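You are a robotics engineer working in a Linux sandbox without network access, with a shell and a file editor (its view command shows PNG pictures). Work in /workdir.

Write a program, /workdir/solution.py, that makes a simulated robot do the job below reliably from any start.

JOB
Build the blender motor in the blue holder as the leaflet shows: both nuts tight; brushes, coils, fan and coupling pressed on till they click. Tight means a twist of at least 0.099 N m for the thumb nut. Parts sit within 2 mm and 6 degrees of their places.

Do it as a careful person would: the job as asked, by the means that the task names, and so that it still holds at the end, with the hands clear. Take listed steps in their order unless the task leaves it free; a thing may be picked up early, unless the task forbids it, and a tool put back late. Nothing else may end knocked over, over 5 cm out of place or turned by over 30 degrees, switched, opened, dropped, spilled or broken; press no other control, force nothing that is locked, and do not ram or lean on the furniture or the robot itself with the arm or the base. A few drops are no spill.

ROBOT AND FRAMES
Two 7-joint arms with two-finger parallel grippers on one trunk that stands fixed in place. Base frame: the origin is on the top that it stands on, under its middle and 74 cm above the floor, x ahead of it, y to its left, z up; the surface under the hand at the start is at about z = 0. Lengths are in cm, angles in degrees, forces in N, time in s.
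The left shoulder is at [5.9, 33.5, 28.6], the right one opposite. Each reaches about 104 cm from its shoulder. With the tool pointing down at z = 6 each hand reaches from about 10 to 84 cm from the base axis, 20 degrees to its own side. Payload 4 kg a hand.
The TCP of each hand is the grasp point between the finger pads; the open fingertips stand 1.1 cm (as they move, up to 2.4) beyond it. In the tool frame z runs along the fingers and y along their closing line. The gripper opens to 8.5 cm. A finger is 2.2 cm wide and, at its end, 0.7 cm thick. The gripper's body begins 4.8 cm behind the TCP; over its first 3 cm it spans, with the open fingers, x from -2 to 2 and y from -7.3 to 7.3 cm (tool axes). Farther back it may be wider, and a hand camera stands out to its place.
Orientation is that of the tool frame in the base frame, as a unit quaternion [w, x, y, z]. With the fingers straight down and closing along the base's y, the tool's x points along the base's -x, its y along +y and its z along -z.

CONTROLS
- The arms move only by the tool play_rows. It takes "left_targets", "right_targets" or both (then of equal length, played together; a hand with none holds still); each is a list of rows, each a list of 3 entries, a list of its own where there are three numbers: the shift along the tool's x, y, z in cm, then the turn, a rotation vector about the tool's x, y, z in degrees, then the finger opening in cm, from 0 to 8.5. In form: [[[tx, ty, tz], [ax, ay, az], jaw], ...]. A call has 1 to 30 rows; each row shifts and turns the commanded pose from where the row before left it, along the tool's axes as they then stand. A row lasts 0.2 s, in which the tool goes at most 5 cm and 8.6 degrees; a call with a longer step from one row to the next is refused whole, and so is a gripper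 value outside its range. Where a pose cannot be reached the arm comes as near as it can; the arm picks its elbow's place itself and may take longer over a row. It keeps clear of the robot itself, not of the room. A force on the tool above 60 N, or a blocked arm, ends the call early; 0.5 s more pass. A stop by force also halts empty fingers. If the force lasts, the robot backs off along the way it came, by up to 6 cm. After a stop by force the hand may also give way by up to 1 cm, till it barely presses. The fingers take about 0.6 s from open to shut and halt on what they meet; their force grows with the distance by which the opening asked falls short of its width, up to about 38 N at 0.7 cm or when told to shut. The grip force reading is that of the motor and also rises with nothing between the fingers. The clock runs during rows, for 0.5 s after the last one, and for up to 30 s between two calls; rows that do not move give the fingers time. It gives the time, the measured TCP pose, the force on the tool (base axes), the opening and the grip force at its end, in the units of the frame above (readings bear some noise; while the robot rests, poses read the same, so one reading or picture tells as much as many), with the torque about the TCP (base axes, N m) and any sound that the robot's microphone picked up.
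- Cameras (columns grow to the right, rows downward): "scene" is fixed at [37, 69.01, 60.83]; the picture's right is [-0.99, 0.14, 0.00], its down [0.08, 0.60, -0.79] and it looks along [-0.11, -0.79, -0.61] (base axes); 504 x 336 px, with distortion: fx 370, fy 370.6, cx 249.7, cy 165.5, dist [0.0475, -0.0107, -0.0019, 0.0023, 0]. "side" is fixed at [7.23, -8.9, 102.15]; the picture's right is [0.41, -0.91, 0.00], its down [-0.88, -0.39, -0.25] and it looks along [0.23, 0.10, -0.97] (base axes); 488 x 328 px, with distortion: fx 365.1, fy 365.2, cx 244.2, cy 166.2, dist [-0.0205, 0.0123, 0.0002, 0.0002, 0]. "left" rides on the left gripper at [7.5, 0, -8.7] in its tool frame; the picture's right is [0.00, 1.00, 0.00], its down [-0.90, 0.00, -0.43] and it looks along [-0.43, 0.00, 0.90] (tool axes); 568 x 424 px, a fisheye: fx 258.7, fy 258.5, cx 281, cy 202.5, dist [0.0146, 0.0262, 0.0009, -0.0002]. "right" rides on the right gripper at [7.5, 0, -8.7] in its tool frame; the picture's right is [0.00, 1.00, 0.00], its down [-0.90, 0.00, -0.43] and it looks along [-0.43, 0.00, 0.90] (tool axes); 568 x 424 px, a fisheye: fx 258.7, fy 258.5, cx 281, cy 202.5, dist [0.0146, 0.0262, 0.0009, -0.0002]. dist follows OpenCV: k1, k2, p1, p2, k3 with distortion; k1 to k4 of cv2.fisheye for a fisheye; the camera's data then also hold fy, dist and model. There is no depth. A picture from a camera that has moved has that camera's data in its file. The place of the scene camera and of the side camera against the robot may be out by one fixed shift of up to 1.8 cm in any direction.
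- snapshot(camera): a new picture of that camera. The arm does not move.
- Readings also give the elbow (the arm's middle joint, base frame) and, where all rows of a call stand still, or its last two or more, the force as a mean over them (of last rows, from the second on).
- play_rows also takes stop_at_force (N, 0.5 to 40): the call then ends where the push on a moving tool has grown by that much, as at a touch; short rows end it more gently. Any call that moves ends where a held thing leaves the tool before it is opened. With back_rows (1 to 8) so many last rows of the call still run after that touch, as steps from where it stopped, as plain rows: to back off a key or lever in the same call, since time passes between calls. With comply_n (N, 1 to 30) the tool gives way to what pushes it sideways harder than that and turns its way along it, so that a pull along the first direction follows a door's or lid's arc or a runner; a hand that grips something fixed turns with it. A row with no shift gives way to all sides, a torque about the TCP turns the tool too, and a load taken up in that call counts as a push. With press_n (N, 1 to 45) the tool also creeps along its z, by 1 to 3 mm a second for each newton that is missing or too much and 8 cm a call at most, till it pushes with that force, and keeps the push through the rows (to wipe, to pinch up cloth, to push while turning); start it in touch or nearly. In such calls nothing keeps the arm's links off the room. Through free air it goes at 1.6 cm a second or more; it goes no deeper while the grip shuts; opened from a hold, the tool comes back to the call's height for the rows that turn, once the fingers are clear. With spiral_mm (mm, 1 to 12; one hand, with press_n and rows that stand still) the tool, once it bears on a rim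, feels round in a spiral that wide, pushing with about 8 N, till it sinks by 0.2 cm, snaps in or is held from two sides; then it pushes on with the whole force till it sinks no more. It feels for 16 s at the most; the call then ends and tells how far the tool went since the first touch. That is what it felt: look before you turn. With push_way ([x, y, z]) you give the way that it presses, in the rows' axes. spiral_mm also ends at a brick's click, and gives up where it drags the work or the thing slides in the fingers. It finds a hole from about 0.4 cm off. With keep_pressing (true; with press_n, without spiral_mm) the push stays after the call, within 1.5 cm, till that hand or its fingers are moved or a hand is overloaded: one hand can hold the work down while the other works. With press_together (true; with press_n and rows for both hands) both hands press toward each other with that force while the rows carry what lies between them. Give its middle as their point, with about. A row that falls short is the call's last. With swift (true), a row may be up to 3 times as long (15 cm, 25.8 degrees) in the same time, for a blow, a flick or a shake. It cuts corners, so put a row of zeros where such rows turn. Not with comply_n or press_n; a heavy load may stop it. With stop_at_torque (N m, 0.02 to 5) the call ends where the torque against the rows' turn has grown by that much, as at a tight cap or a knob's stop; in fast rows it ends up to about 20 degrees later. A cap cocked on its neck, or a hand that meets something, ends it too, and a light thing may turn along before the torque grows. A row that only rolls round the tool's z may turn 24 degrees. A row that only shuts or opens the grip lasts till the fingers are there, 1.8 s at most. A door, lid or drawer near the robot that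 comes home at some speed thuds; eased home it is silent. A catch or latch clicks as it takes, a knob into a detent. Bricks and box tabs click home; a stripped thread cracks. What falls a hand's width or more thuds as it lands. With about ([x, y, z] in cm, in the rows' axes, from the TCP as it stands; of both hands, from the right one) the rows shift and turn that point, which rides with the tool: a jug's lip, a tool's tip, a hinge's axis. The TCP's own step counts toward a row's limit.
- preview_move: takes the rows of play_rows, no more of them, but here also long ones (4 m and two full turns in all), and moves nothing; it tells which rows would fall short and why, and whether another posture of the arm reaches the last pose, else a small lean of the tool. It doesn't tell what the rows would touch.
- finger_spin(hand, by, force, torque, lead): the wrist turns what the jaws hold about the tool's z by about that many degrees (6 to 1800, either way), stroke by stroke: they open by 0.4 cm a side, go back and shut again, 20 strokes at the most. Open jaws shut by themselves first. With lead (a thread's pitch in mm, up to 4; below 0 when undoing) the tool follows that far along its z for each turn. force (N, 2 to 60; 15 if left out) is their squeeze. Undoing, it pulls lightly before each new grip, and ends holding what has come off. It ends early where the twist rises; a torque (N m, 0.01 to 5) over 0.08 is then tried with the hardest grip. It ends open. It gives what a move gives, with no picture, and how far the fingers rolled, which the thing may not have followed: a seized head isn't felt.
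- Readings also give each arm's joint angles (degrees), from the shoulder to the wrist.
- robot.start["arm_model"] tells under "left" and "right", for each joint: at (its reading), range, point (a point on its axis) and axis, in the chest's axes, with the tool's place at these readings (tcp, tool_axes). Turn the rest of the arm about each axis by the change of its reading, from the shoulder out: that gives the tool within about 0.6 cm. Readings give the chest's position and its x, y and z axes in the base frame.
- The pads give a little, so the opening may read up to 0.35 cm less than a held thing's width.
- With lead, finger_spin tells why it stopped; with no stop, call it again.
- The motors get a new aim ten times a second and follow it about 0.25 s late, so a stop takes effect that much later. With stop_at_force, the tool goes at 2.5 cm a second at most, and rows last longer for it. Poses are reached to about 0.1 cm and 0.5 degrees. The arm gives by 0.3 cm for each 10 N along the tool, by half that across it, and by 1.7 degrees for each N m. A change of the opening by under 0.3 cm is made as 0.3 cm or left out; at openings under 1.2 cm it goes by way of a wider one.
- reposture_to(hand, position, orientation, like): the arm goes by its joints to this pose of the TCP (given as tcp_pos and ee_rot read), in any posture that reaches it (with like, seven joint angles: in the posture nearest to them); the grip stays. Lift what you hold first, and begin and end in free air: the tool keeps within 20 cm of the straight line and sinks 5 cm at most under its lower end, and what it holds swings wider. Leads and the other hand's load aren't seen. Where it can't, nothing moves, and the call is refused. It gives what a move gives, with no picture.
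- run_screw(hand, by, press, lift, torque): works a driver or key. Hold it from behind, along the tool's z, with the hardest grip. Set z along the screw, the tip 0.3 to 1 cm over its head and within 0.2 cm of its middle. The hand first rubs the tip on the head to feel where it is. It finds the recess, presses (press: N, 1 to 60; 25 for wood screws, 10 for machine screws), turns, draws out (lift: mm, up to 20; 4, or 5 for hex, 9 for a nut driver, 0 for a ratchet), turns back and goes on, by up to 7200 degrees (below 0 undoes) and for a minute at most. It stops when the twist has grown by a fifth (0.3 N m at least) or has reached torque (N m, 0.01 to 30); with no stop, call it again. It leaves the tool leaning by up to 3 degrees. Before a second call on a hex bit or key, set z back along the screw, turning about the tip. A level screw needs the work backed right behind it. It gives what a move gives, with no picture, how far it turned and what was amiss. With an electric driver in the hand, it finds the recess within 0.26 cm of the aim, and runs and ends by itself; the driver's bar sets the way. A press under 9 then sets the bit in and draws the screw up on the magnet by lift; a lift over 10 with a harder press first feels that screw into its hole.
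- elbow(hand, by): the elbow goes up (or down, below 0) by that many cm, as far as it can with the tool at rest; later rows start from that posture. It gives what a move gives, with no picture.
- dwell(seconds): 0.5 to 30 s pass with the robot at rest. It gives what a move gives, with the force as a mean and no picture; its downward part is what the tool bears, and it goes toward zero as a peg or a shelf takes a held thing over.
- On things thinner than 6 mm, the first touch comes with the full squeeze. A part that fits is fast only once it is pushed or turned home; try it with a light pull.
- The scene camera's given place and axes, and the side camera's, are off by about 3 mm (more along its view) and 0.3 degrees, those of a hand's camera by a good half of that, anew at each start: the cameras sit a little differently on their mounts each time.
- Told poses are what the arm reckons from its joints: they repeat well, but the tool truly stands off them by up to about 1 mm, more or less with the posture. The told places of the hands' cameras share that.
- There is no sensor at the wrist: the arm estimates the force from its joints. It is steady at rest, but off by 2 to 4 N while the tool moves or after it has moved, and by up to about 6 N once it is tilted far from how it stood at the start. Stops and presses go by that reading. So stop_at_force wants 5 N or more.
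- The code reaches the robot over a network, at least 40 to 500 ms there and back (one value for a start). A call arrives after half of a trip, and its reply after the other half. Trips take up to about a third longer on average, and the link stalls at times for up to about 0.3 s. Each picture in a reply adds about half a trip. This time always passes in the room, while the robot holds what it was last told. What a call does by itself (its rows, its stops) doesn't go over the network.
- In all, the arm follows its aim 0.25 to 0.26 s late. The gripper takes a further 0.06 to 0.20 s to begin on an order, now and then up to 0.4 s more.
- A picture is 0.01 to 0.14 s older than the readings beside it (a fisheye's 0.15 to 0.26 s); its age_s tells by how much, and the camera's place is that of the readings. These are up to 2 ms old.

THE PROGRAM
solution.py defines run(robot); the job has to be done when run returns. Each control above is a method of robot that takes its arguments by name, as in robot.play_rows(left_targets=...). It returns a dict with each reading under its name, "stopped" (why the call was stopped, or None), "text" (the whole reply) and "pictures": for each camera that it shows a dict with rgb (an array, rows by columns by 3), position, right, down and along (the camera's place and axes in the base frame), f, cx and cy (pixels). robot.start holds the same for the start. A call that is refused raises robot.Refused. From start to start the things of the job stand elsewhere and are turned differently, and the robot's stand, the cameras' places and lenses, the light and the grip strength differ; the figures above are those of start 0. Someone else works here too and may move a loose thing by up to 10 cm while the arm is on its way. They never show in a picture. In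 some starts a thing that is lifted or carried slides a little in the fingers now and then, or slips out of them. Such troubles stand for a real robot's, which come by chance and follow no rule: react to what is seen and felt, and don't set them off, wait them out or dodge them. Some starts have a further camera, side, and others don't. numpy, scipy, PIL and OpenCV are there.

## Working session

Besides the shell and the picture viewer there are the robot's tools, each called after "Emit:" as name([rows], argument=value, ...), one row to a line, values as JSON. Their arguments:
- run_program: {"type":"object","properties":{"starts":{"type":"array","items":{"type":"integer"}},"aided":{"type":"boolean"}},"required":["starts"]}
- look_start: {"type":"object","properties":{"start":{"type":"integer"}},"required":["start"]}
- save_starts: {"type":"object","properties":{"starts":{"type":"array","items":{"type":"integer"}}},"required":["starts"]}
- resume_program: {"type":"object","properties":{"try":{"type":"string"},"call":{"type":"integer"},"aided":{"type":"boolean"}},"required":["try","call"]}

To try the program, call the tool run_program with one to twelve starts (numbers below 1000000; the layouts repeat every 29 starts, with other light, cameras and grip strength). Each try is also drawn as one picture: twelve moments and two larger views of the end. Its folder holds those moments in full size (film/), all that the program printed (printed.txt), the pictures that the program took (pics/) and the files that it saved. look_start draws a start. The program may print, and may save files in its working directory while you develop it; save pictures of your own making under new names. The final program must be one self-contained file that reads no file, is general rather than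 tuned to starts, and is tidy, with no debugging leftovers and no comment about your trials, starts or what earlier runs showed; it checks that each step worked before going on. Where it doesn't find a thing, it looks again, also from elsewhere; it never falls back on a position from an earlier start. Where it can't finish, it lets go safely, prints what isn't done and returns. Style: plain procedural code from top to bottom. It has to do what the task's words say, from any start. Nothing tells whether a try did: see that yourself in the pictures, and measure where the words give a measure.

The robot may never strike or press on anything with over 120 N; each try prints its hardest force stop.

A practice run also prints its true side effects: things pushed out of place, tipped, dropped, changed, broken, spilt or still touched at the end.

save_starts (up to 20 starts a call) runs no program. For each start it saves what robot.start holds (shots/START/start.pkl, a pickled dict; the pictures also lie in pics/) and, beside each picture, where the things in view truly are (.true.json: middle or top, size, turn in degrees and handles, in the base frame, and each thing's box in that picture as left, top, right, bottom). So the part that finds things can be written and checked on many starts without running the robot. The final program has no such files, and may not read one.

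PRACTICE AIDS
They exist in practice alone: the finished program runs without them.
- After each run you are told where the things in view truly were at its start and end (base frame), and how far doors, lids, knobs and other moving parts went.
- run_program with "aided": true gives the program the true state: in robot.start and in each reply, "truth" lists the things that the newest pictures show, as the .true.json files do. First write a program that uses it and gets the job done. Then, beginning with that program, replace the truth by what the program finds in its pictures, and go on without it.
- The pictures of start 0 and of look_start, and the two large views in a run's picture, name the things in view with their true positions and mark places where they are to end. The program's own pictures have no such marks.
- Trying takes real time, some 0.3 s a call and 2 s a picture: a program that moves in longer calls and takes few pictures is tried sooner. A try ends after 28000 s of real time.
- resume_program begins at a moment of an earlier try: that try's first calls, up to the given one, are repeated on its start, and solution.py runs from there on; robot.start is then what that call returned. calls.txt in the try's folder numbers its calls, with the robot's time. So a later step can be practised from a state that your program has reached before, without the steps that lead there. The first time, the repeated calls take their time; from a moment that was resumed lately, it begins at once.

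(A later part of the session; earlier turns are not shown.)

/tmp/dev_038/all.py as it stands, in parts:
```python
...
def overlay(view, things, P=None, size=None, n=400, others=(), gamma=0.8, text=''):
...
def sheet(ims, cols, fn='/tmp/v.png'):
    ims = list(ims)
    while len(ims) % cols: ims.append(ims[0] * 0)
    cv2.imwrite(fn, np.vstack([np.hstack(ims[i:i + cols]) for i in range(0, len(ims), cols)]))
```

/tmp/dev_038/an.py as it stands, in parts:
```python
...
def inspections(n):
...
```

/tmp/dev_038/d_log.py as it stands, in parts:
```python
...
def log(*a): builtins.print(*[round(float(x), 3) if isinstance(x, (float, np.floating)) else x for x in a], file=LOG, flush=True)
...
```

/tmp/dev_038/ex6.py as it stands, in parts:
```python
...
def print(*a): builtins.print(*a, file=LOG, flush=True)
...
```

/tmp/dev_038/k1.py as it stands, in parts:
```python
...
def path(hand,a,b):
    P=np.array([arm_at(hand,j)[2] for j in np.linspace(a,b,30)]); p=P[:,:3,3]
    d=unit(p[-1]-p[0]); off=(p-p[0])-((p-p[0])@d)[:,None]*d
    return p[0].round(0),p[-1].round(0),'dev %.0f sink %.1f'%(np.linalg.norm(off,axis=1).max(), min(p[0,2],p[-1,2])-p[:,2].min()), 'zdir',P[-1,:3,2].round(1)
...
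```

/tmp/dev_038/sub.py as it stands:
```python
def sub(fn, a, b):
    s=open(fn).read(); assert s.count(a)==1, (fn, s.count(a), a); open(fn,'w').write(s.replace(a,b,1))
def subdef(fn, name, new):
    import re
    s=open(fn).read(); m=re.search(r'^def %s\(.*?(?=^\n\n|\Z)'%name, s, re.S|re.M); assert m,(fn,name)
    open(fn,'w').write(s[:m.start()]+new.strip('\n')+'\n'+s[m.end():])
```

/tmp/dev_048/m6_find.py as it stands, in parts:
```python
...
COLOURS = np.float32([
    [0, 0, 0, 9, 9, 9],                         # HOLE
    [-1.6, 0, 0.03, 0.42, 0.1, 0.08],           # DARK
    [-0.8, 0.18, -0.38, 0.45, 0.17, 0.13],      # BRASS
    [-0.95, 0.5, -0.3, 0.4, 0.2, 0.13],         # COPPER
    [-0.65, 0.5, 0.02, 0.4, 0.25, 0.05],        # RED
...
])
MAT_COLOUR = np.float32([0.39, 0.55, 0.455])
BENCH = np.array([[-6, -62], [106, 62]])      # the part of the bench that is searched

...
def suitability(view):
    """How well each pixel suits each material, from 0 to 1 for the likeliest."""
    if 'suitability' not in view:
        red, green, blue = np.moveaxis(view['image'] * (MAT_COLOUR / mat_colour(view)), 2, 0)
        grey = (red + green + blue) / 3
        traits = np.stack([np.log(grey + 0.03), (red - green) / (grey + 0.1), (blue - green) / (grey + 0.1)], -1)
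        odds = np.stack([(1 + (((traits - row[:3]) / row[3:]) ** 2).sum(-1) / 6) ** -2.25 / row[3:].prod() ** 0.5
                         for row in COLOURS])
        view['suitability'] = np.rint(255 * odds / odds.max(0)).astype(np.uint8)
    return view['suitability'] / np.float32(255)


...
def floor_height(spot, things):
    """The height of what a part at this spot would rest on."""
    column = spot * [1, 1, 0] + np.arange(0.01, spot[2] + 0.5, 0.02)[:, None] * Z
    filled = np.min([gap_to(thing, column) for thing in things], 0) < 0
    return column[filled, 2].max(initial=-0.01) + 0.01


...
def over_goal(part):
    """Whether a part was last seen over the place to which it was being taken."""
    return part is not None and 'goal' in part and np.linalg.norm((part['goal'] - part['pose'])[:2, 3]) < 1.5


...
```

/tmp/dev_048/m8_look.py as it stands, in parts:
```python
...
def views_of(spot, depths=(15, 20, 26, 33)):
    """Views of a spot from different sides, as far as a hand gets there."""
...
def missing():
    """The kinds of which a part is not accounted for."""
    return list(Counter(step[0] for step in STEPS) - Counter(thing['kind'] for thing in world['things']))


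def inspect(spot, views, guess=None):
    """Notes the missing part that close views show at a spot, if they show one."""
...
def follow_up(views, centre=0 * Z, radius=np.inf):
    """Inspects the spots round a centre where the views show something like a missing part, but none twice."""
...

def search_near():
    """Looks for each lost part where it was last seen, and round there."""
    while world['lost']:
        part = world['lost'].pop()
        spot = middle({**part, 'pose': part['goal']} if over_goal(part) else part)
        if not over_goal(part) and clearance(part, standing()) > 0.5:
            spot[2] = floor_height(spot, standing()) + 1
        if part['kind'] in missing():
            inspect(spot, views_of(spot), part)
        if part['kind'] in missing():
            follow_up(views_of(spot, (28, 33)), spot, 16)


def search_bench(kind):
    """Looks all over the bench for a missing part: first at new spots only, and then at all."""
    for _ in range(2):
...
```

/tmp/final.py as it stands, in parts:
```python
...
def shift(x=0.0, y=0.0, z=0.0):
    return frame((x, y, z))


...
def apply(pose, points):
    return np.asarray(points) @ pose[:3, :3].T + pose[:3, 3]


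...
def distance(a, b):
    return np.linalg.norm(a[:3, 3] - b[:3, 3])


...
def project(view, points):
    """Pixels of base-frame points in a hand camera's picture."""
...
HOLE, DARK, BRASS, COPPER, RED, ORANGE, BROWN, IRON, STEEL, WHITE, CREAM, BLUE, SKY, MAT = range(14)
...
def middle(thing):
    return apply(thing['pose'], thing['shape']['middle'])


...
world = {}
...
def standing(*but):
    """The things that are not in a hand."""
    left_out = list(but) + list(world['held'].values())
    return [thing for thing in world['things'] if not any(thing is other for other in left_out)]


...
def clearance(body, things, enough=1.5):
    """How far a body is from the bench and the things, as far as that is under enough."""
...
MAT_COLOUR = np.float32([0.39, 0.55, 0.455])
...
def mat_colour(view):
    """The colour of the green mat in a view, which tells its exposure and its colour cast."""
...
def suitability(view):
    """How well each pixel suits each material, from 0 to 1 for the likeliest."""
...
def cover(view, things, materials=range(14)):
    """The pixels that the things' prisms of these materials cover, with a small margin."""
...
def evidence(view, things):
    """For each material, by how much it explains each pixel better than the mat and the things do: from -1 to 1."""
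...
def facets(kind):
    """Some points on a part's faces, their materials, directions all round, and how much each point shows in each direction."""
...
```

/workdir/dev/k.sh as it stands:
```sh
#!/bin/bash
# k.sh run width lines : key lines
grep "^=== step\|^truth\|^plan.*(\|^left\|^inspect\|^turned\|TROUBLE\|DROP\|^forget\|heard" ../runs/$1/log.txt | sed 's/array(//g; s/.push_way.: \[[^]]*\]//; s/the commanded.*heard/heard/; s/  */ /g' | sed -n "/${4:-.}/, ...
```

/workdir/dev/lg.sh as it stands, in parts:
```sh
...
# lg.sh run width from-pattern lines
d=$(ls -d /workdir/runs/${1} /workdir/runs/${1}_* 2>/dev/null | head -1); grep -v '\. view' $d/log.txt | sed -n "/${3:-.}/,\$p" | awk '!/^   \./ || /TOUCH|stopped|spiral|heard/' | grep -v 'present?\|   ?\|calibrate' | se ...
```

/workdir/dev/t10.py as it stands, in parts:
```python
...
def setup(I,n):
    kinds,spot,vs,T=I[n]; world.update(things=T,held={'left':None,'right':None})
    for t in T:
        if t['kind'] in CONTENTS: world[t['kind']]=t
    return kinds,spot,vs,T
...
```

```bash
cd /workdir/dev && cat m3_parts.py | sed -n 1,140p; cat t11.py
```

```text
STUD = 2.25         # the studs stand this far either side of the motor's axis, along its x
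SLOT = 1.85         # the brushes' slots, along its y
SOCKET = 2.15       # the coils' holes, along its y


def bore(radius, x=0.0, y=0.0, bottom=-1.0):
    return disc(radius, bottom, 20, HOLE, x, y)


def tray(material):
    """A tray with walls that lean outward."""
    prisms = box(10.98, 10.41, 0, 0.4, material)
    for out, half, bottom, top, sharp in ((11.0, 0.25, 0.3, 1.5, False), (11.17, 0.36, 1.5, 1.62, True)):
        prisms += both(box(half, out - 0.57 + half, bottom, top, material, x=out, sharp=sharp)
                       + box(out + half, half, bottom, top, material, y=out - 0.57, sharp=sharp))
    return prisms


SHAPES = {
    'holder': make_shape(box(6.12, 3.76, 0, 0.6, STEEL) + box(4.57, 3.77, 0, 1.1, BLUE, radius=0.3)
                         + disc(2.39, 0.7, 1.1, STEEL) + both(disc(0.63, 0.7, 1.1, STEEL, STUD))
                         + disc(1.38, 1.0, 1.65, STEEL, sharp=False)
                         + disc(1.09, 1.1, 9, HOLE, sharp=False) + disc(0.5, 0.7, 9, HOLE, sharp=False)
                         + both(disc(0.24, 1.0, 9.0, IRON, STUD) + disc(0.255, 9.0, 9.75, WHITE, STUD)), 0.15),
    'stand': make_shape(box(10.44, 2.2, 0, 1.9, CREAM, radius=0.25) + bore(0.43, bottom=0.7)
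                        + sum((box(0.28, 0.43, 1.2, 9, HOLE, -x) + bore(0.27, x, bottom=1.2) for x in (4.77, 8.75)), []), 0.2),
    'blue tray': make_shape(tray(SKY), 0.4),
    'white tray': make_shape(tray(WHITE) + disc(1.92, 0.3, 1.1, STEEL, 5, -4.75, sharp=False), 0.4),
    'tray floor': make_shape(box(9.8, 9.2, 0, 0.4, WHITE), 0.8),
    'leaflet': make_shape(box(21, 14.85, -0.4, 0, CREAM), 0.8),
    'backdrop': make_shape(box(110, 40, 0, 26, WHITE, y=63) + box(110, 35, 0, 42, WHITE, y=68), 3.0),
    'trunk': make_shape(disc(4.8, 0, 4.2, WHITE) + disc(3.0, 4, 12, DARK) + box(9.8, 2.6, 7.4, 10.1, DARK, -1.2, radius=2)
                        + box(6, 2, 10, 45, DARK, -4, radius=2)
                        + disc(5.2, 0, 34, WHITE, 6, 33) + disc(5.2, 0, 34, WHITE, 6, -33), 0.8),
    'bearing': make_shape(disc(1.05, 0, 0.75, STEEL) + disc(0.9, 0, 0.75, RED) + disc(0.6, 0, 0.75, STEEL) + bore(0.43)),
    'long spacer': make_shape(disc(0.57, 0, 2.0, DARK) + bore(0.28)),
    'short spacer': make_shape(disc(0.56, 0, 1.0, WHITE) + bore(0.28)),
    'stator': make_shape(disc(2.8, 0.8, 3.4, IRON) + both(box(3, 1, -1, 9, HOLE, y=3.31) + bore(0.28, STUD)) + bore(1.51)
                         + both(box(1.15, 0.35, 0, 4.2, COPPER, y=1.92, radius=0.2, sharp=False))),
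    'rotor': make_shape(disc(0.4, 0, 9.85, STEEL) + disc(0.29, 9, 12, STEEL) + disc(1.2, 1.6, 5.9, COPPER, sharp=False)
                        + disc(1.43, 2.4, 5.12, IRON) + disc(0.79, 5.9, 7.68, BRASS)),
    'plate': make_shape(disc(2.85, 0, 0.4, BROWN) + bore(0.97) + both(bore(0.28, STUD) + box(0.28, 0.43, -1, 9, HOLE, y=SLOT))),
    'brush': make_shape(box(0.255, 0.4, 0, 0.6, DARK) + box(0.6, 0.8, 0.5, 0.83, DARK) + box(0.6, 0.73, 0.83, 1.58, BRASS)
                        + both(box(0.3, 0.06, 0.9, 1.45, DARK, y=0.78, sharp=False))),
    'bridge': make_shape(both(disc(0.64, 0, 1.9, STEEL, STUD)) + box(STUD, 0.64, 1.4, 1.9, STEEL) + box(0.8, 2.8, 1.4, 1.9, STEEL)
                         + disc(1.6, 1.4, 1.9, STEEL) + disc(1.38, 1.4, 2.3, STEEL, sharp=False)
                         + disc(1.09, 1.9, 9, HOLE, sharp=False) + bore(0.48) + both(bore(0.28, STUD) + bore(0.27, y=SOCKET))),
    'nut': make_shape(disc(0.45, 0, 0.4, BRASS, sharp=False) + disc(0.66, 0.3, 1.4, BRASS) + bore(0.25)),
    'coil': make_shape(disc(0.25, 0.03, 0.6, DARK) + disc(0.61, 0.49, 0.79, DARK) + disc(0.61, 1.84, 2.08, DARK)
                       + disc(0.6, 0.79, 1.84, COPPER)),
    'fan': make_shape(disc(2.2, 0, 0.1, DARK) + disc(0.68, 0, 1.0, DARK) + bore(0.32)
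                      + sum((box(2.2, 0.05, 0, 0.98, DARK, yaw=yaw) for yaw in range(0, 180, 30)), [])),
    'coupling': make_shape(disc(1.0, 0, 1.05, ORANGE) + disc(0.85, 0.5, 1.83, ORANGE, sharp=False) + disc(0.32, -1, 1.0, HOLE)),
}

# What stands in each fixture, and where.
BLUE_ROWS = {-6.15: ('bearing', 'long spacer', 'short spacer'), 0: ('bearing', 'long spacer', 'short spacer'),
             6.15: ('nut', 'nut', 'coupling')}
CONTENTS = {
    'leaflet': [],
    'blue tray': [(kind, x, y, 0.4) for y, kinds in BLUE_ROWS.items() for x, kind in zip((-6.45, 0, 6.45), kinds)],
    'white tray': [('stator', -5, -4.75, 0.4), ('plate', 5, -4.75, 1.1), ('bridge', -5, 4.75, 0.4), ('fan', 5, 4.75, 0.4)],
    'stand': [('rotor', 0, 0, 0.7)],
    'holder': [],
}
# The leaflet's steps: each part, its place in the holder's frame, and how far above that it is let go or begins to bind.
STEPS = [
    ('bearing', (0, 0, 1.1), 0.4),
    ('long spacer', (STUD, 0, 1.1), 0.6), ('long spacer', (-STUD, 0, 1.1), 0.6),
    ('stator', (0, 0, 2.3), 0),
    ('short spacer', (STUD, 0, 5.7), 0), ('short spacer', (-STUD, 0, 5.7), 0),
    ('rotor', (0, 0, 0.8), 0),
    ('plate', (0, 0, 6.7), 0),
    ('brush', (0, SLOT, 6.6), 0.05), ('brush', (0, -SLOT, 6.6), 0.05),
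    ('bridge', (0, 0, 7.1), 0),
    ('bearing', (0, 0, 9.0), 0.2),
    ('nut', (STUD, 0, 9.0), 0.5), ('nut', (-STUD, 0, 9.0), 0.5),
    ('coil', (0, SOCKET, 8.5), 0.05), ('coil', (0, -SOCKET, 8.5), 0.05),
    ('fan', (0, 0, 10.88), 0.2),
    ('coupling', (0, 0, 11.9), 0.55),
]
CLICKING = ('brush', 'coil', 'fan', 'coupling')
BROAD = ('stator', 'plate', 'bridge', 'fan')       # the parts on which another can lie
TWO_FOLD = ('stator', 'plate', 'brush', 'bridge')
EITHER_WAY_UP = ('bearing', 'long spacer', 'short spacer', 'stator', 'plate')
# The ways in which a part can lie.
ATTITUDES = {kind: [np.eye(4), turn(Y, 90), turn(X, 90), turn(X, 180)] for kind, _, _ in STEPS}
ATTITUDES['bridge'] = [np.eye(4), turn(X, 33), turn(X, 180), turn(Y, 90) @ turn(Z, 37), turn(Y, 90) @ turn(Z, -37)]
# The turns about its middle that change a part's look only a little.
LOOK_ALIKES = {'plate': [turn(Z, yaw) for yaw in range(12, 180, 12)], 'stator': [turn(Z, yaw) for yaw in range(12, 180, 12)],
               'nut': [turn(X, 180), shift(z=0.3) @ turn(X, 180)], 'coil': [turn(X, 180), shift(z=0.46) @ turn(X, 180)],
               'fan': [turn(X, 180)], 'coupling': [turn(X, 180)]}
BULKY = ('trunk', 'leaflet', 'backdrop')
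LEANING = shift(z=0.5) @ turn(X, 60) @ shift(y=14.85)       # the leaflet, from the middle of its lower edge

# The gripper is drawn in the plane in which its fingers move: the shape's x, y, z are the tool's y, z, x.
GRIPPER_AXES = frame(axes=np.array([Y, Z, X]).T)


def fingertips(width):
    """How far the fingertips stand beyond the TCP when they are this wide open."""
    return np.sqrt(5.85 ** 2 - (width / 2 - 0.5) ** 2) - 3.43


def link(a, b, half_width, half_depth):
    (x, y), span = np.add(a, b) / 2, np.subtract(b, a)
    return box(np.hypot(*span) / 2 + half_width, half_width, -half_depth, half_depth, DARK, x, y, heading(span), half_width)


@lru_cache(None)
def gripper(width):
    """The shape of the hand when it is this wide open."""
    face, tip = width / 2, fingertips(width)
    bend = np.arcsin((face - 0.5) / 5.85)
    elbow = np.array([3.06, -8.4]) + 3.2 * np.array([np.cos(0.6 - bend), np.sin(0.6 - bend)])
    prisms = []
    for side in np.array([[1, 1], [-1, 1]]):
        inner, outer = side * [face + 0.85, tip - 4.45], side * [face + 2.56, tip - 5.1]
        for half, short in ((1.1, 0.3), (0.97, 0.1), (0.78, 0)):
            prisms += box(0.34, 1.75, -half, half, WHITE, side[0] * (face + 0.34), tip - short - 1.75)
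        prisms += box(0.32, 2.0, -0.72, 0.72, DARK, side[0] * (face + 1.0), tip - 2.6)
        prisms += link(inner, outer, 0.65, 1.4) + link(side * [1.27, -7.75], inner, 0.62, 1.95)
        prisms += link(outer, side * elbow, 0.65, 1.4)
    for half, front, back, low, high in ((3.6, -4.8, -8, -1.6, 1.6), (6.6, -6.5, -9.8, -2, 2), (3.9, -7.8, -14, -3.8, 3.8),
                                         (2.0, -8.3, -12.3, -6.1, 10.1), (4.6, -13.8, -18.5, -4.6, 8.4)):
        prisms += box(half, (front - back) / 2, low, high, DARK, y=(front + back) / 2, radius=0.5)
    return make_shape(prisms, 0.3)


def pads(width):
    """The finger pads in detail, as the hand's camera sees them: the shape's x, y, z are the tool's z, x, y."""
    prisms, tip = [], fingertips(width)
    for side in (1, -1):
        rubber, backing, knuckle = np.sort(side * (width / 2 + np.array([(0, 0.165), (0.165, 0.65), (0.3, 2.5)])))
        for layer, material in ((rubber, DARK), (backing, WHITE)):
            prisms += box(1.0, 1.1, *layer, material, tip - 1.0, radius=0.5) + box(1.2, 1.1, *layer, material, tip - 2.54)
        prisms += box(1.5, 1.05, *knuckle, DARK, tip - 5.0, -0.3, sharp=False)
    return make_shape(prisms)


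exec(open('t10.py').read().split('def judge')[0])
import time
for arg in sys.argv[1:]:
    run,_,only=arg.partition(':')
    for n,was,guess,I in cases(run):
        if only and n!=int(only): continue
        if was.startswith('None') and n>20 and not only and n%3: continue
        kinds,spot,vs,T=setup(I,n)
        if not vs: continue
        t0=time.time(); p=recognise(kinds,spot,vs,guess)
        same=p is None and was.startswith('None')
        if p is not None and not was.startswith('None'):
            k,m,u,d=eval(was.replace('nan','0'))
            same=k==p['kind'] and np.linalg.norm(np.subtract(m,middle(p)))<0.2 and (abs(u[2]-p['pose'][2,2])<0.1 if k not in TWO_FOLD else np.abs(np.abs(u)-np.abs(p['pose'][2,:3])).max()<0.1)
        print('same' if same else 'DIFF',run[-3:],n,'%.0fs'%(time.time()-t0),was.strip(),'->',p and (p['kind'],middle(p).round(2),p['pose'][2,:3].round(2),np.round(p['dbg'],2)),flush=True)
```

View /tmp/v.png

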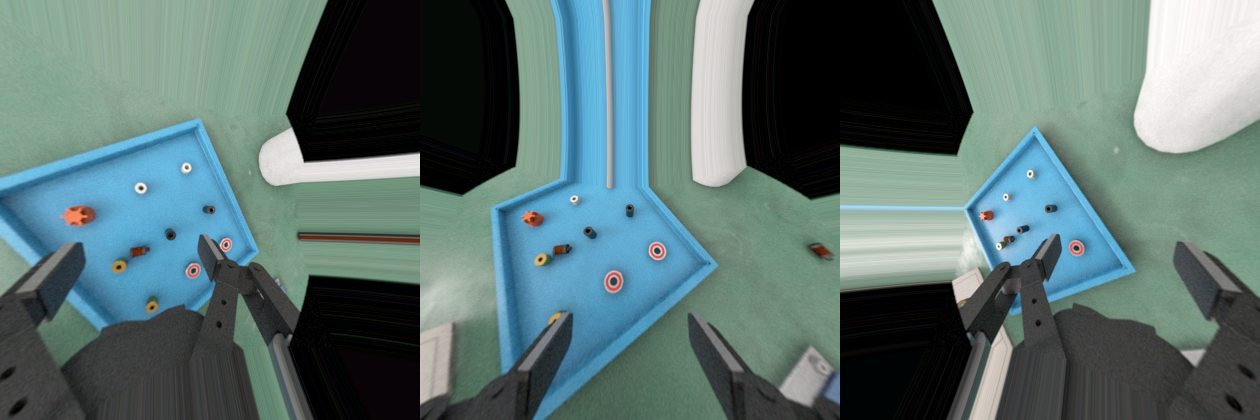

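```bash
cd /workdir/dev && cat t10.py | head -40; cat p2.py | head -50; grep -n "def separation\|def clearance\|def forget\|def loose\|def standing" -A8 m*.py | head -80
```

```text
exec(open('an.py').read())
import re
def cases(run):
    L=open(rundir(run)+'/log.txt').read().split('\n'); I=inspections(run); n=-1; lost=[]
    for l in L:
        if l.startswith('=== step'):
            d=pickle.load(open(rundir(run)+'/world%s.pkl'%l.split()[-1],'rb'))[0]; lost=d['lost']
            for t in lost: t['shape']=SHAPES[t['kind']]
        if not l.startswith('inspect'): continue
        n+=1; guess=lost.pop() if lost else None
        yield n,l[l.index(']')+2:].replace('array',''),guess,I
def setup(I,n):
    kinds,spot,vs,T=I[n]; world.update(things=T,held={'left':None,'right':None})
    for t in T:
        if t['kind'] in CONTENTS: world[t['kind']]=t
    return kinds,spot,vs,T
def judge(kind,pose,slack,bonus,views,maps,things):
    pose,_=fit(SHAPES[kind],pose,views,slack,things,6)
    pose,quality=fit(SHAPES[kind],at_rest(kind,pose,things),views,[0.05,0.05,0,0,0,2],things,3)
    match=colour_match(kind,pose[None],views,maps,things)[0]
    return 0.5*min(match,0.6)+quality-0.5*abs(clearance(new_thing(kind,pose),things))+bonus,kind,pose,match,quality
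def fmt(o): return '%s %s %s m%.2f q%.2f s%.2f'%(o[1],apply(o[2],SHAPES[o[1]]['middle']).round(1),o[2][2,:3].round(2),o[3],o[4],o[0])
if __name__=='__main__':
  for arg in sys.argv[1:]:
    run,_,only=arg.partition(':')
    for n,was,guess,I in cases(run):
        if only and n!=int(only) or not only and not was.startswith('None'): continue
        kinds,spot,vs,T=setup(I,n)
        if not vs: continue
        maps=[evidence(v,T) for v in vs]
        for view,values in zip(vs,maps):
            eye,pixels=view['pose'][:3,3],np.argwhere(view['unblocked'].T)
            pixels=pixels[np.linalg.norm(pixels-project(view,spot),axis=1)<45]; ways=rays(view,pixels)
            behind=hidden(eye+ways*(eye[2]-spot[2])/np.maximum(-ways[:,2:],0.1),eye,T); values[:,pixels[behind,1],pixels[behind,0]]=0
        O=sorted([judge(*c,vs,maps,T) for c in candidates(kinds,spot,vs,maps,guess)],key=lambda o:-o[0])
        P=[]
        for o in O[:2]:
            for s in (1,1,0.5): o=max(o,judge(o[1],o[2],s*np.array([0.25]*3+[6]*3),-0.05,vs,maps,T),key=lambda o:o[0])
            P.append(o)
        print(run[-3:],n,fmt(O[0]),'->',fmt(max(P,key=lambda o:o[0])),flush=True)
exec(open('an.py').read())
import time
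def log(*a): pass
def load(fn):
    d,kind,place,_=pickle.load(open(fn,'rb')); world.update(d); world['inspected']=[]; world['failed']=[]
    for t in world['things']+world['lost']: t['shape']=SHAPES[t['kind']]
def first_world(n): return sorted(glob.glob(rundir(n)+'/world*.pkl'),key=lambda f:int(f.split('world')[-1][:-4]))[0]
if __name__=='__main__':
  load(first_world(sys.argv[1])); spot=np.array(eval(sys.argv[2]),float); rnd=np.random.default_rng(1)
  for kind in sys.argv[3].split(',') if len(sys.argv)>3 else GRIPS:
    world['things']=[t for t in world['things'] if t['kind']!=kind]
    for n,att in enumerate(ATTITUDES[kind]):
      for rep in range(int(sys.argv[4]) if len(sys.argv)>4 else 1):
        if n==2 and kind not in TWO_FOLD or n==3 and kind in EITHER_WAY_UP or n==0 and kind not in ('plate','bridge','fan','rotor'): continue
        p=new_thing(kind,att); p['pose']=at_rest(kind,shift(*spot)@turn(Z,rnd.uniform(0,360))@laid_down(kind,att),standing())
        world['things'].append(p); t0=time.time(); print(kind,att[2,:3].round(1),end=': ')
        for k in range(4):
            plan=plan_regrip(p)
            if not plan: print('NONE',end=' '); break
            p['pose']=plan['goal']; drop=lowest(p); p['pose']=shift(z=-drop*(kind!='rotor' or p['pose'][2,2]<0.9))@p['pose']
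            print(plan['hand'][0],'%.0f w%.1f c%.2f p%.1f'%plan['dbg'],'drop %.2f up %.1f'%(drop,p['pose'][2,2]),end=' > ')
            if p['pose'][2,2]>0.9 or kind=='fan' and p['pose'][2,2]>0.2: break
            if kind=='bridge' and p['pose'][2,2]>0.2: p['pose']=shift(*middle(p)[:2])@turn(Z,heading(p['pose'][:3,0]))@laid_down(kind,turn(X,33*np.sign(p['pose'][2,1])))
        world['things'].pop(); print(' %.0fs'%(time.time()-t0),flush=True)
m5_arm.py:92:def standing(*but):
m5_arm.py-93-    """The things that are not in a hand."""
m5_arm.py-94-    left_out = list(but) + list(world['held'].values())
m5_arm.py-95-    return [thing for thing in world['things'] if not any(thing is other for other in left_out)]
m5_arm.py-96-
m5_arm.py-97-
m5_arm.py:98:def loose(*but):
m5_arm.py-99-    """The parts that are neither in a hand nor in the motor."""
m5_arm.py-100-    return [thing for thing in standing(*but) if thing['kind'] in GRIPS and 'place' not in thing]
m5_arm.py-101-
m5_arm.py-102-
m5_arm.py:103:def forget(part):
m5_arm.py-104-    """Notes that a part is no longer where it was."""
m5_arm.py-105-    log('forget', part['kind'], middle(part))  #dbg
m5_arm.py-106-    world['things'] = [thing for thing in world['things'] if thing is not part]
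m5_arm.py-107-    world['lost'].append(part)
m5_arm.py-108-    world['inspected'] = [spot for spot in world['inspected'] if np.linalg.norm(spot - middle(part)) > 3]
m5_arm.py-109-
m5_arm.py-110-
m5_arm.py-111-def gap_to(thing, points):
--
m5_arm.py:120:def separation(one, other):
m5_arm.py-121-    return gap_to(other, apply(one['pose'], one['shape']['skin'])).min()
m5_arm.py-122-
m5_arm.py-123-
m5_arm.py:124:def clearance(body, things, enough=1.5):
m5_arm.py-125-    """How far a body is from the bench and the things, as far as that is under enough."""
m5_arm.py-126-    least = min(enough, lowest(body))
m5_arm.py-127-    for thing in things:
m5_arm.py-128-        if gap_to(body, middle(thing)) < thing['shape']['reach'] + least:
m5_arm.py-129-            for one, other in ((body, thing), (thing, body)):
m5_arm.py-130-                points = apply(inverse(other['pose']) @ one['pose'], one['shape']['skin'])
m5_arm.py-131-                points = points[(np.abs(points - other['shape']['middle']) < other['shape']['half'] + max(least, 0)).all(1)]
m5_arm.py-132-                least = gap(other['shape'], points).min(initial=least)
```

```bash
cd /workdir/dev && cat > /tmp/q1.py <<'E'
exec(open('t10.py').read().split('def judge')[0])
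names='HOLE DARK BRASS COPPER RED ORANGE BROWN IRON STEEL WHITE CREAM BLUE SKY MAT'.split()
I=inspections('048_start403')
for n,P in ((1,[24,-32.05,1.4]),(0,[30.13,-31.86,1.4])):
  kinds,spot,vs,T=setup(I,n)
  for kind in ('long spacer','coil'):
    pts,mats,ways,shown=facets(kind); pose=shift(P[0],P[1],0.4)
    for v in vs:
        ev=evidence(v,T); su=suitability(v); sp=apply(pose,pts); w=shown[((v['pose'][:3,3]-sp.mean(0))@ways.T).argmax()]
        px=np.rint(project(v,sp)).astype(int)
        img=v['image']*(MAT_COLOUR/mat_colour(v)); c=img[px[:,1],px[:,0]]; g=c.mean(1)
        tr=np.stack([np.log(g+.03),(c[:,0]-c[:,1])/(g+.1),(c[:,2]-c[:,1])/(g+.1)],1)
        print(n,kind,[(names[m],round(w[mats==m].sum(),2),round(float((ev[m,px[:,1],px[:,0]]*w)[mats==m].sum()/w[mats==m].sum()),2)) for m in np.unique(mats)],(tr*w[:,None]).sum(0).round(2)/w.sum(),{names[m]:round(float((su[m,px[:,1],px[:,0]]*w).sum()/w.sum()),2) for m in (1,7,11,12,13)}, mat_colour(v).round(2))
sheet([overlay(v,[],P=np.array([24,-32.05,1.4]),size=5,n=300) for v in I[1][2]],3)
E
PYTHONPATH=.:$PYTHONPATH python3 /tmp/q1.py 2>&1 | sed 's/np.float64//g' | cut -c1-230
```

```text
1 long spacer [('DARK', (0.82), 0.01)] [-1.302 -0.243  0.158] {'DARK': 0.52, 'IRON': 0.37, 'BLUE': 0.36, 'SKY': 0.51, 'MAT': 0.04} [0.38 0.5  0.42]
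1 long spacer [('DARK', (0.9), -0.01)] [-1.44  -0.268  0.167] {'DARK': 0.53, 'IRON': 0.3, 'BLUE': 0.28, 'SKY': 0.54, 'MAT': 0.05} [0.35 0.47 0.39]
1 long spacer [('DARK', (0.72), 0.09)] [-1.289 -0.222  0.139] {'DARK': 0.55, 'IRON': 0.4, 'BLUE': 0.19, 'SKY': 0.46, 'MAT': 0.04} [0.38 0.52 0.43]
1 coil [('DARK', (0.59), 0.42), ('COPPER', (0.26), -0.91)] [-1.34  -0.223  0.153] {'DARK': 0.57, 'IRON': 0.4, 'BLUE': 0.35, 'SKY': 0.48, 'MAT': 0.04} [0.38 0.5  0.42]
1 coil [('DARK', (0.58), 0.37), ('COPPER', (0.33), -0.94)] [-1.417 -0.266  0.166] {'DARK': 0.51, 'IRON': 0.34, 'BLUE': 0.24, 'SKY': 0.55, 'MAT': 0.04} [0.35 0.47 0.39]
1 coil [('DARK', (0.57), 0.33), ('COPPER', (0.14), -0.86)] [-1.337 -0.225  0.141] {'DARK': 0.57, 'IRON': 0.37, 'BLUE': 0.21, 'SKY': 0.43, 'MAT': 0.04} [0.38 0.52 0.43]
0 long spacer [('DARK', (0.93), -0.22)] [-1.175 -0.291  0.183] {'DARK': 0.38, 'IRON': 0.29, 'BLUE': 0.38, 'SKY': 0.61, 'MAT': 0.04} [0.27 0.36 0.3 ]
0 long spacer [('DARK', (0.72), -0.05)] [-1.053 -0.222  0.18 ] {'DARK': 0.41, 'IRON': 0.37, 'BLUE': 0.35, 'SKY': 0.46, 'MAT': 0.03} [0.29 0.4  0.33]
0 long spacer [('DARK', (0.8), -0.06)] [-1.214 -0.263  0.188] {'DARK': 0.44, 'IRON': 0.35, 'BLUE': 0.28, 'SKY': 0.5, 'MAT': 0.03} [0.27 0.39 0.32]
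0 coil [('DARK', (0.58), 0.2), ('COPPER', (0.36), -0.93)] [-1.161 -0.256  0.17 ] {'DARK': 0.41, 'IRON': 0.35, 'BLUE': 0.31, 'SKY': 0.57, 'MAT': 0.04} [0.27 0.36 0.3 ]
0 coil [('DARK', (0.57), 0.38), ('COPPER', (0.14), -0.99)] [-1.07  -0.183  0.141] {'DARK': 0.48, 'IRON': 0.46, 'BLUE': 0.25, 'SKY': 0.38, 'MAT': 0.03} [0.29 0.4  0.33]
0 coil [('DARK', (0.59), 0.27), ('COPPER', (0.22), -0.95)] [-1.315 -0.223  0.161] {'DARK': 0.46, 'IRON': 0.39, 'BLUE': 0.26, 'SKY': 0.48, 'MAT': 0.04} [0.27 0.39 0.32]
```

```bash
cd /workdir/dev && cat an.py | head -40; cat > /tmp/q2.py <<'E'
exec(open('t10.py').read().split('def judge')[0])
import glob,os
for run in sorted(glob.glob('../runs/04[1-8]_start*'))[::2]:
  run=os.path.basename(run)
  try: I=inspections(run)
  except Exception as e: continue
  if not I: continue
  A=[];B=[]
  for n in range(min(len(I),4)):
    kinds,spot,vs,T=setup(I,n)
    for v in vs:
        img=v['image']*(MAT_COLOUR/mat_colour(v)); g=img.mean(2)
        tr=np.stack([np.log(g+.03),(img[...,0]-img[...,1])/(g+.1),(img[...,2]-img[...,1])/(g+.1)],-1)
        m=minimum_filter(cover(v,[world['blue tray']]),7)&~maximum_filter(cover(v,[t for t in T if t['kind']!='blue tray']),7)&(minimum_filter(v['unblocked'],15)>0)
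        A.append(tr[m])
        for t in T:
            if t['kind']=='long spacer' and distance(t['pose'],v['pose'])<26 and distance(t['pose'],world['blue tray']['pose'])<10:
                m=minimum_filter(cover(v,[t]),4)&(minimum_filter(v['unblocked'],9)>0); B.append(tr[m])
  A=np.concatenate(A); B=np.concatenate(B) if B else np.zeros((0,3))
  if len(A)>100 : print(run,len(A),np.percentile(A[:,0],[0.5,2,10,50]).round(2),np.median(A[A[:,0]<np.percentile(A[:,0],3)],0).round(2),'| spacer',len(B),*( [np.percentile(B[:,k],[10,50,90]).round(2) for k in range(3)] if len(B) else []),flush=True)
E
PYTHONPATH=.:$PYTHONPATH python3 /tmp/q2.py 2>&1 | cut -c1-200 | head -40
```

```text
import os,sys
_d='/workdir/dev/'
exec(''.join(open(f).read() for f in sorted(__import__('glob').glob(_d+'m[0-9]*_*.py')))+open(_d+'dbg.py').read())
def log(*a): pass
def stream(fn):
    out=[]
    with open(fn,'rb') as f:
        while True:
            try: out.append(pickle.load(f))
            except EOFError: return out
def rundir(n): return f'/workdir/runs/{n}' if os.path.isdir(f'/workdir/runs/{n}') else sorted(glob.glob(f'/workdir/runs/{n}*'))[-1]
def views(n):
    V=stream(rundir(n)+'/views.pkl')
    class Lazy(dict):
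        def __missing__(s,k):
            if k=='image': return s['rgb'].astype(np.float32)/255
            if k=='hand': return [hand_at(s['tool'],s['opening'])]
            raise KeyError(k)
    return [Lazy(v) for v in V]
def full(v): return {**v,'image':v['image'],'hand':v['hand']}
def fits(n): return stream(rundir(n)+'/fits.pkl')
def survey(n):
    V=[full(v) for v in views(n)]; T,M=pickle.load(open(rundir(n)+'/truth.pkl','rb'))
    for v in V: v['pose']=v['tool']@M[v['side']]
    return V
NAMES={'wound stator':'stator','wound rotor':'rotor','brush plate':'plate','bridge bracket':'bridge','shaft bearing':'bearing','long spacer':'long spacer','short spacer':'short spacer','thumb nut':'nut','carbon brush':'brush','choke coil':'coil'}
def truth(start):
    out=[]
    for f in sorted(glob.glob(f'/workdir/shots/{start%29}/pics/*.true.json')):
        d=json.load(open(f)); d=d if isinstance(d,list) else d['things']
        for t in d:
            if t['name'] in NAMES and not any(t['name']==u['name'] and t['centre']==u['centre'] for u in out): out.append(t)
    return out
def true_things(start):
    T=truth(start); tp=lambda t: shift(t['centre'][0],t['centre'][1],t['foot_top_z'][0])@turn(Z,t['yaw'])
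    out=[new_thing(NAMES[t['name']],tp(t)) for t in T if NAMES[t['name']] not in('brush','coil')]
    g=lambda k:[t['pose'] for t in out if t['kind']==k]
    WT=g('stator')[0]@shift(5,4.75,-0.4); L=g('long spacer'); BT=max(L,key=lambda p:p[:3,3]@L[0][:3,1])@shift(z=-0.4)
    return out+[new_thing('white tray',WT),new_thing('blue tray',BT),new_thing('stand',g('rotor')[0]@shift(z=-0.7)),new_thing('fan',WT@shift(5,4.75,0.4)),new_thing('coupling',BT@shift(6.45,6.15,0.4))]
MN='HOLE DARK BRASS COPPER RED ORANGE BROWN IRON STEEL WHITE CREAM BLUE SKY MAT'.split()
041_start362 80323 [-1.63 -1.42 -0.78 -0.42] [-1.49 -0.38  0.06] | spacer 0
043_start373 23090 [-1.94 -1.5  -0.64 -0.39] [-1.63 -0.37  0.01] | spacer 0
045_start349 86155 [-2.   -1.74 -1.21 -0.43] [-1.81 -0.28 -0.06] | spacer 0
048_start378 74804 [-1.86 -1.27 -0.92 -0.47] [-1.33 -0.36  0.  ] | spacer 588 [-1.96 -1.65 -1.09] [-0.46 -0.33 -0.01] [-0.01  0.19  0.26]
048_start383 121538 [-1.65 -1.24 -0.7  -0.44] [-1.39 -0.35  0.09] | spacer 1650 [-2.11 -1.78 -0.95] [-0.48 -0.36  0.  ] [0.03 0.24 0.31]
048_start388 113007 [-1.55 -1.33 -0.96 -0.52] [-1.4  -0.28 -0.08] | spacer 788 [-1.97 -1.57 -1.22] [-0.48 -0.28  0.01] [-0.01  0.19  0.28]
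048_start393 192255 [-1.44 -1.07 -0.73 -0.47] [-1.12 -0.49  0.32] | spacer 1848 [-2.02 -1.4  -1.01] [-0.47 -0.26  0.  ] [0.01 0.19 0.28]
048_start398 178671 [-1.84 -1.28 -0.76 -0.44] [-1.48 -0.45  0.16] | spacer 1913 [-1.96 -1.27 -0.48] [-0.52 -0.34  0.  ] [0.   0.21 0.28]
048_start403 742384 [-1.32 -0.91 -0.6  -0.27] [-0.97 -0.51  0.33] | spacer 3570 [-1.97 -1.26 -0.77] [-0.51 -0.26  0.01] [0.   0.19 0.31]
```

```bash
cd /workdir/dev && cat > /tmp/ed.py <<'E'
from sub import *
sub('m6_find.py','''MAT_COLOUR = np.float32([0.39, 0.55, 0.455])
''','''MIRRORING = np.float32([-1.65, -0.38, 0.24, 0.3, 0.1, 0.06])       # DARK, where it mirrors the blue tray
MAT_COLOUR = np.float32([0.39, 0.55, 0.455])
''')
sub('m6_find.py','''                         for row in COLOURS])
        view['suitability'] = np.rint(255 * odds / odds.max(0)).astype(np.uint8)
''','''                         for row in (*COLOURS, MIRRORING)])
        odds[DARK] = np.maximum(odds[DARK], odds[-1])
        view['suitability'] = np.rint(255 * odds[:-1] / odds.max(0)).astype(np.uint8)
''')
subdef('m8_look.py','search_near','''def search_near():
    """Looks for each lost part where it was last seen, and then round there."""
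    searches = []
    while world['lost']:
        part = world['lost'].pop()
        spot = middle({**part, 'pose': part['goal']} if over_goal(part) else part)
        if not over_goal(part) and clearance(part, standing()) > 0.5:
            spot[2] = floor_height(spot, standing()) + 1
        if part['kind'] in missing():
            inspect(spot, views_of(spot), part)
        searches.append((part['kind'], spot))
    for kind, spot in searches:
        if kind in missing():
            follow_up(views_of(spot, (28, 33)), spot, 16)
''')
E
PYTHONPATH=.:$PYTHONPATH python3 /tmp/ed.py; sed -i 's/^I=inspections/I=inspections/; s/    for v in vs:/    for v in vs:\n        v.pop("suitability",0)/' /tmp/q1.py; PYTHONPATH=.:$PYTHONPATH python3 /tmp/q1.py 2>&1 | sed 's/np.float64//g' | cut -c1-100; grep -n "def inspections" -A14 an.py; grep -n "def log_inspect" -A8 d_log.py; nproc
```

```text
1 long spacer [('DARK', (0.82), 0.59)] [-1.302 -0.243  0.158] {'DARK': 0.84, 'IRON': 0.33, 'BLUE': 0
1 long spacer [('DARK', (0.9), 0.71)] [-1.44  -0.268  0.167] {'DARK': 0.89, 'IRON': 0.27, 'BLUE': 0.
1 long spacer [('DARK', (0.72), 0.49)] [-1.289 -0.222  0.139] {'DARK': 0.74, 'IRON': 0.38, 'BLUE': 0
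1 coil [('DARK', (0.59), 0.73), ('COPPER', (0.26), -0.29)] [-1.34  -0.223  0.153] {'DARK': 0.89, 'IR
1 coil [('DARK', (0.58), 0.65), ('COPPER', (0.33), -0.3)] [-1.417 -0.266  0.166] {'DARK': 0.84, 'IRO
1 coil [('DARK', (0.57), 0.46), ('COPPER', (0.14), -0.26)] [-1.337 -0.225  0.141] {'DARK': 0.74, 'IR
0 long spacer [('DARK', (0.93), 0.34)] [-1.175 -0.291  0.183] {'DARK': 0.67, 'IRON': 0.25, 'BLUE': 0
0 long spacer [('DARK', (0.72), 0.11)] [-1.053 -0.222  0.18 ] {'DARK': 0.53, 'IRON': 0.34, 'BLUE': 0
0 long spacer [('DARK', (0.8), 0.47)] [-1.214 -0.263  0.188] {'DARK': 0.74, 'IRON': 0.33, 'BLUE': 0.
0 coil [('DARK', (0.58), 0.44), ('COPPER', (0.36), -0.43)] [-1.161 -0.256  0.17 ] {'DARK': 0.68, 'IR
0 coil [('DARK', (0.57), 0.43), ('COPPER', (0.14), -0.99)] [-1.07  -0.183  0.141] {'DARK': 0.54, 'IR
0 coil [('DARK', (0.59), 0.53), ('COPPER', (0.22), -0.32)] [-1.315 -0.223  0.161] {'DARK': 0.75, 'IR
42:def inspections(n):
43-    V=views(n); S=stream(rundir(n)+'/inspect.pkl')
44-    class Seq:
45-        def __len__(s): return len(S)
46-        def __getitem__(s,k):
47-            kinds,spot,ids,things=S[k]
48-            vs=[full(V[i]) for i in ids]; T=[new_thing(k,p) for k,p in things]
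49-            for v in vs: v['unblocked']=unblocked(v,[t for t in T if t['kind']=='leaflet'])
50-            return kinds,spot,vs,T
51-    return Seq()
51:def log_inspect(kinds, spot, views):
52-    with open('inspect.pkl', 'ab') as f: pickle.dump((kinds, spot, [v['id'] for v in views], [(t['kind'], t['pose']) for t in standing()]), f)
53-
54-
55-def true_of(part, T):
56-    T = [t for t in T if part['kind'].split()[-1] in t['name']]
57-    return min(T, key=lambda t: np.linalg.norm(t['centre'] - middle(part))) if T else None
58-
59-
2
```

```bash
cd /workdir/dev && echo 375; ./k.sh 048_start375 130 300 | sed -n '/DROP bearing/,$p' | head -40; echo 378;  ./k.sh 048_start378 130 300 | sed -n '/=== step bridge 0/,$p' | head -24;  grep -c "^inspect" ../runs/048_start37[58]/log.txt
```

```text
375
378
=== step bridge 0 call 924
plan bridge ('left', [3.98, 5.6 , 1. , 0.9 ]), 'to', [50., 5., 7.]), [-0., 0., 1.]))
DROP bridge [48.81 5.14 14.85]
forget bridge [48.8 5.14 14.84]
TROUBLE the bridge slipped out
=== step bridge 1 call 944
inspect [49.93 5.14 8.25] None
inspect [55.2 4.9 0.6] None
inspect [44.4 4.9 0.6] None
inspect [66.9 3.1 0.6] None
inspect [84.9 -2.6 0.6] None
inspect [ 36.9 -20.9 1.2] None
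inspect [55.2 3.1 0.6] None
inspect [60. -8.6 0.6] None
inspect [55.2 6.7 0.6] None
inspect [72. 1. 0.6] None
inspect [51.6 6.7 9. ] None
inspect [90.9 13.6 0.6] None
inspect [67.5 8.5 1.2] None
inspect [44.4 3.4 1.2] None
inspect [84.9 -2.6 1.2] None
inspect [66.9 2.8 0.6] None
inspect [ 36.9 -20.9 0.6] None
inspect [60.3 -8.9 1.2] None
../runs/048_start375/log.txt:38
../runs/048_start378/log.txt:37
```

```bash
cd /workdir/dev && ./k.sh 048_start375 130 400 | grep -n "DROP\|TROUBLE\|forget\|^inspect" | sed -n 1,50p; grep "^inspect" ../runs/048_start378/log.txt | grep -n "49.93"
```

```text
1:inspect [ 85.8 -14. 0.6] ('brush', [ 86.05, -14.42, 0.6 ]), [-1., -0., -0.]), [0.51, 0.57, 0.84]))
2:inspect [87.9 -2. 1.2] ('brush', [87.99, -2.64, 0.6 ]), [-1., -0., 0.]), [0.57, 0.55, 0.85]))
3:inspect [ 23.1 -16.1 0.6] ('coil', [ 22.88, -16.3 , 0.61]), [ 1., -0., -0.]), [0.7 , 0.7 , 1.01]))
4:inspect [72. 8.5 1.2] ('coil', [72.18, 8.11, 1.01]), [1., 0., 0.]), [0.71, 0.64, 0.95]))
7:forget bearing [29.47 5.51 0.78]
8:TROUBLE the fingers did not get hold of the bearing
10:inspect [29.47 5.51 0.78] None
11:inspect [21.9 1. 1.2] ('bearing', [21.71, 0.69, 0.78]), [ 0., -0., 1.]), [0.74, 0.64, 0.96]))
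13:forget bearing [48.82 1.22 9.38]
14:TROUBLE the bearing slipped out
16:inspect [48.82 1.22 1. ] None
17:inspect [48.9 -5. 0.6] ('bearing', [48.85, -5.53, 0.38]), [-0., 0., 1.]), [0.62, 0.62, 0.94]))
27:forget bearing [51.11 1.05 9.45]
28:TROUBLE the bearing slipped out
30:inspect [51.11 1.05 1. ] None
31:inspect [51. -6.5 0.6] None
32:inspect [66.3 4.9 0.6] None
33:inspect [55.2 8.2 0.6] None
34:inspect [44.4 1.9 0.6] None
35:inspect [44.4 8.2 0.6] None
36:inspect [63. 9.4 1.2] None
37:inspect [63. 2.8 1.2] None
55:DROP long spacer [47.63 5.07 14.97]
56:forget long spacer [47.6 5.03 14.98]
57:TROUBLE the long spacer slipped out
59:inspect [47.62 5.01 2.7 ] ('long spacer', [47.77, 4.95, 2.16]), [0., 0., 1.]), [0.3 , 0.62, 0.9 ]))
69:DROP short spacer [56.33 4.99 11.71]
71:forget short spacer [56.31 4.99 11.73]
72:TROUBLE the short spacer slipped out
74:inspect [56.31 4.99 1. ] None
75:inspect [59.7 7.3 0.6] ('short spacer', [59.72, 7.34, 0.56]), [ 1., -0., -0.]), [0.6 , 0.68, 0.99]))
76:inspect [55.5 1.9 0.6] None
77:inspect [69.9 7.9 0.6] None
142:DROP brush [69.02 24.97 1.9 ]
143:forget brush [69.02 24.97 1.92]
144:TROUBLE the brush slipped out
146:inspect [69. 25. 0.6] ('brush', [69.04, 24.94, 0.6 ]), [-1., -0., -0.]), [0.67, 0.64, 1.07]))
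174:inspect [18.3 -8.6 1.2] None
175:inspect [83.7 -9.5 1.2] None
176:inspect [17.1 -7.1 1.9] None
177:inspect [63. -2.9 1.9] None
178:inspect [63.3 0.1 1.2] None
179:inspect [51.3 -6.2 1.2] None
180:inspect [17.4 -8.9 1.2] None
181:inspect [83.7 -9.5 1.2] None
182:inspect [17.1 -7.1 1.9] None
183:inspect [55.5 8.2 0.6] None
184:inspect [55.5 1.9 0.6] None
185:inspect [44.4 8.2 0.6] None
186:inspect [44.7 1.6 0.6] None
13:inspect [49.93  5.14  8.25] None
```

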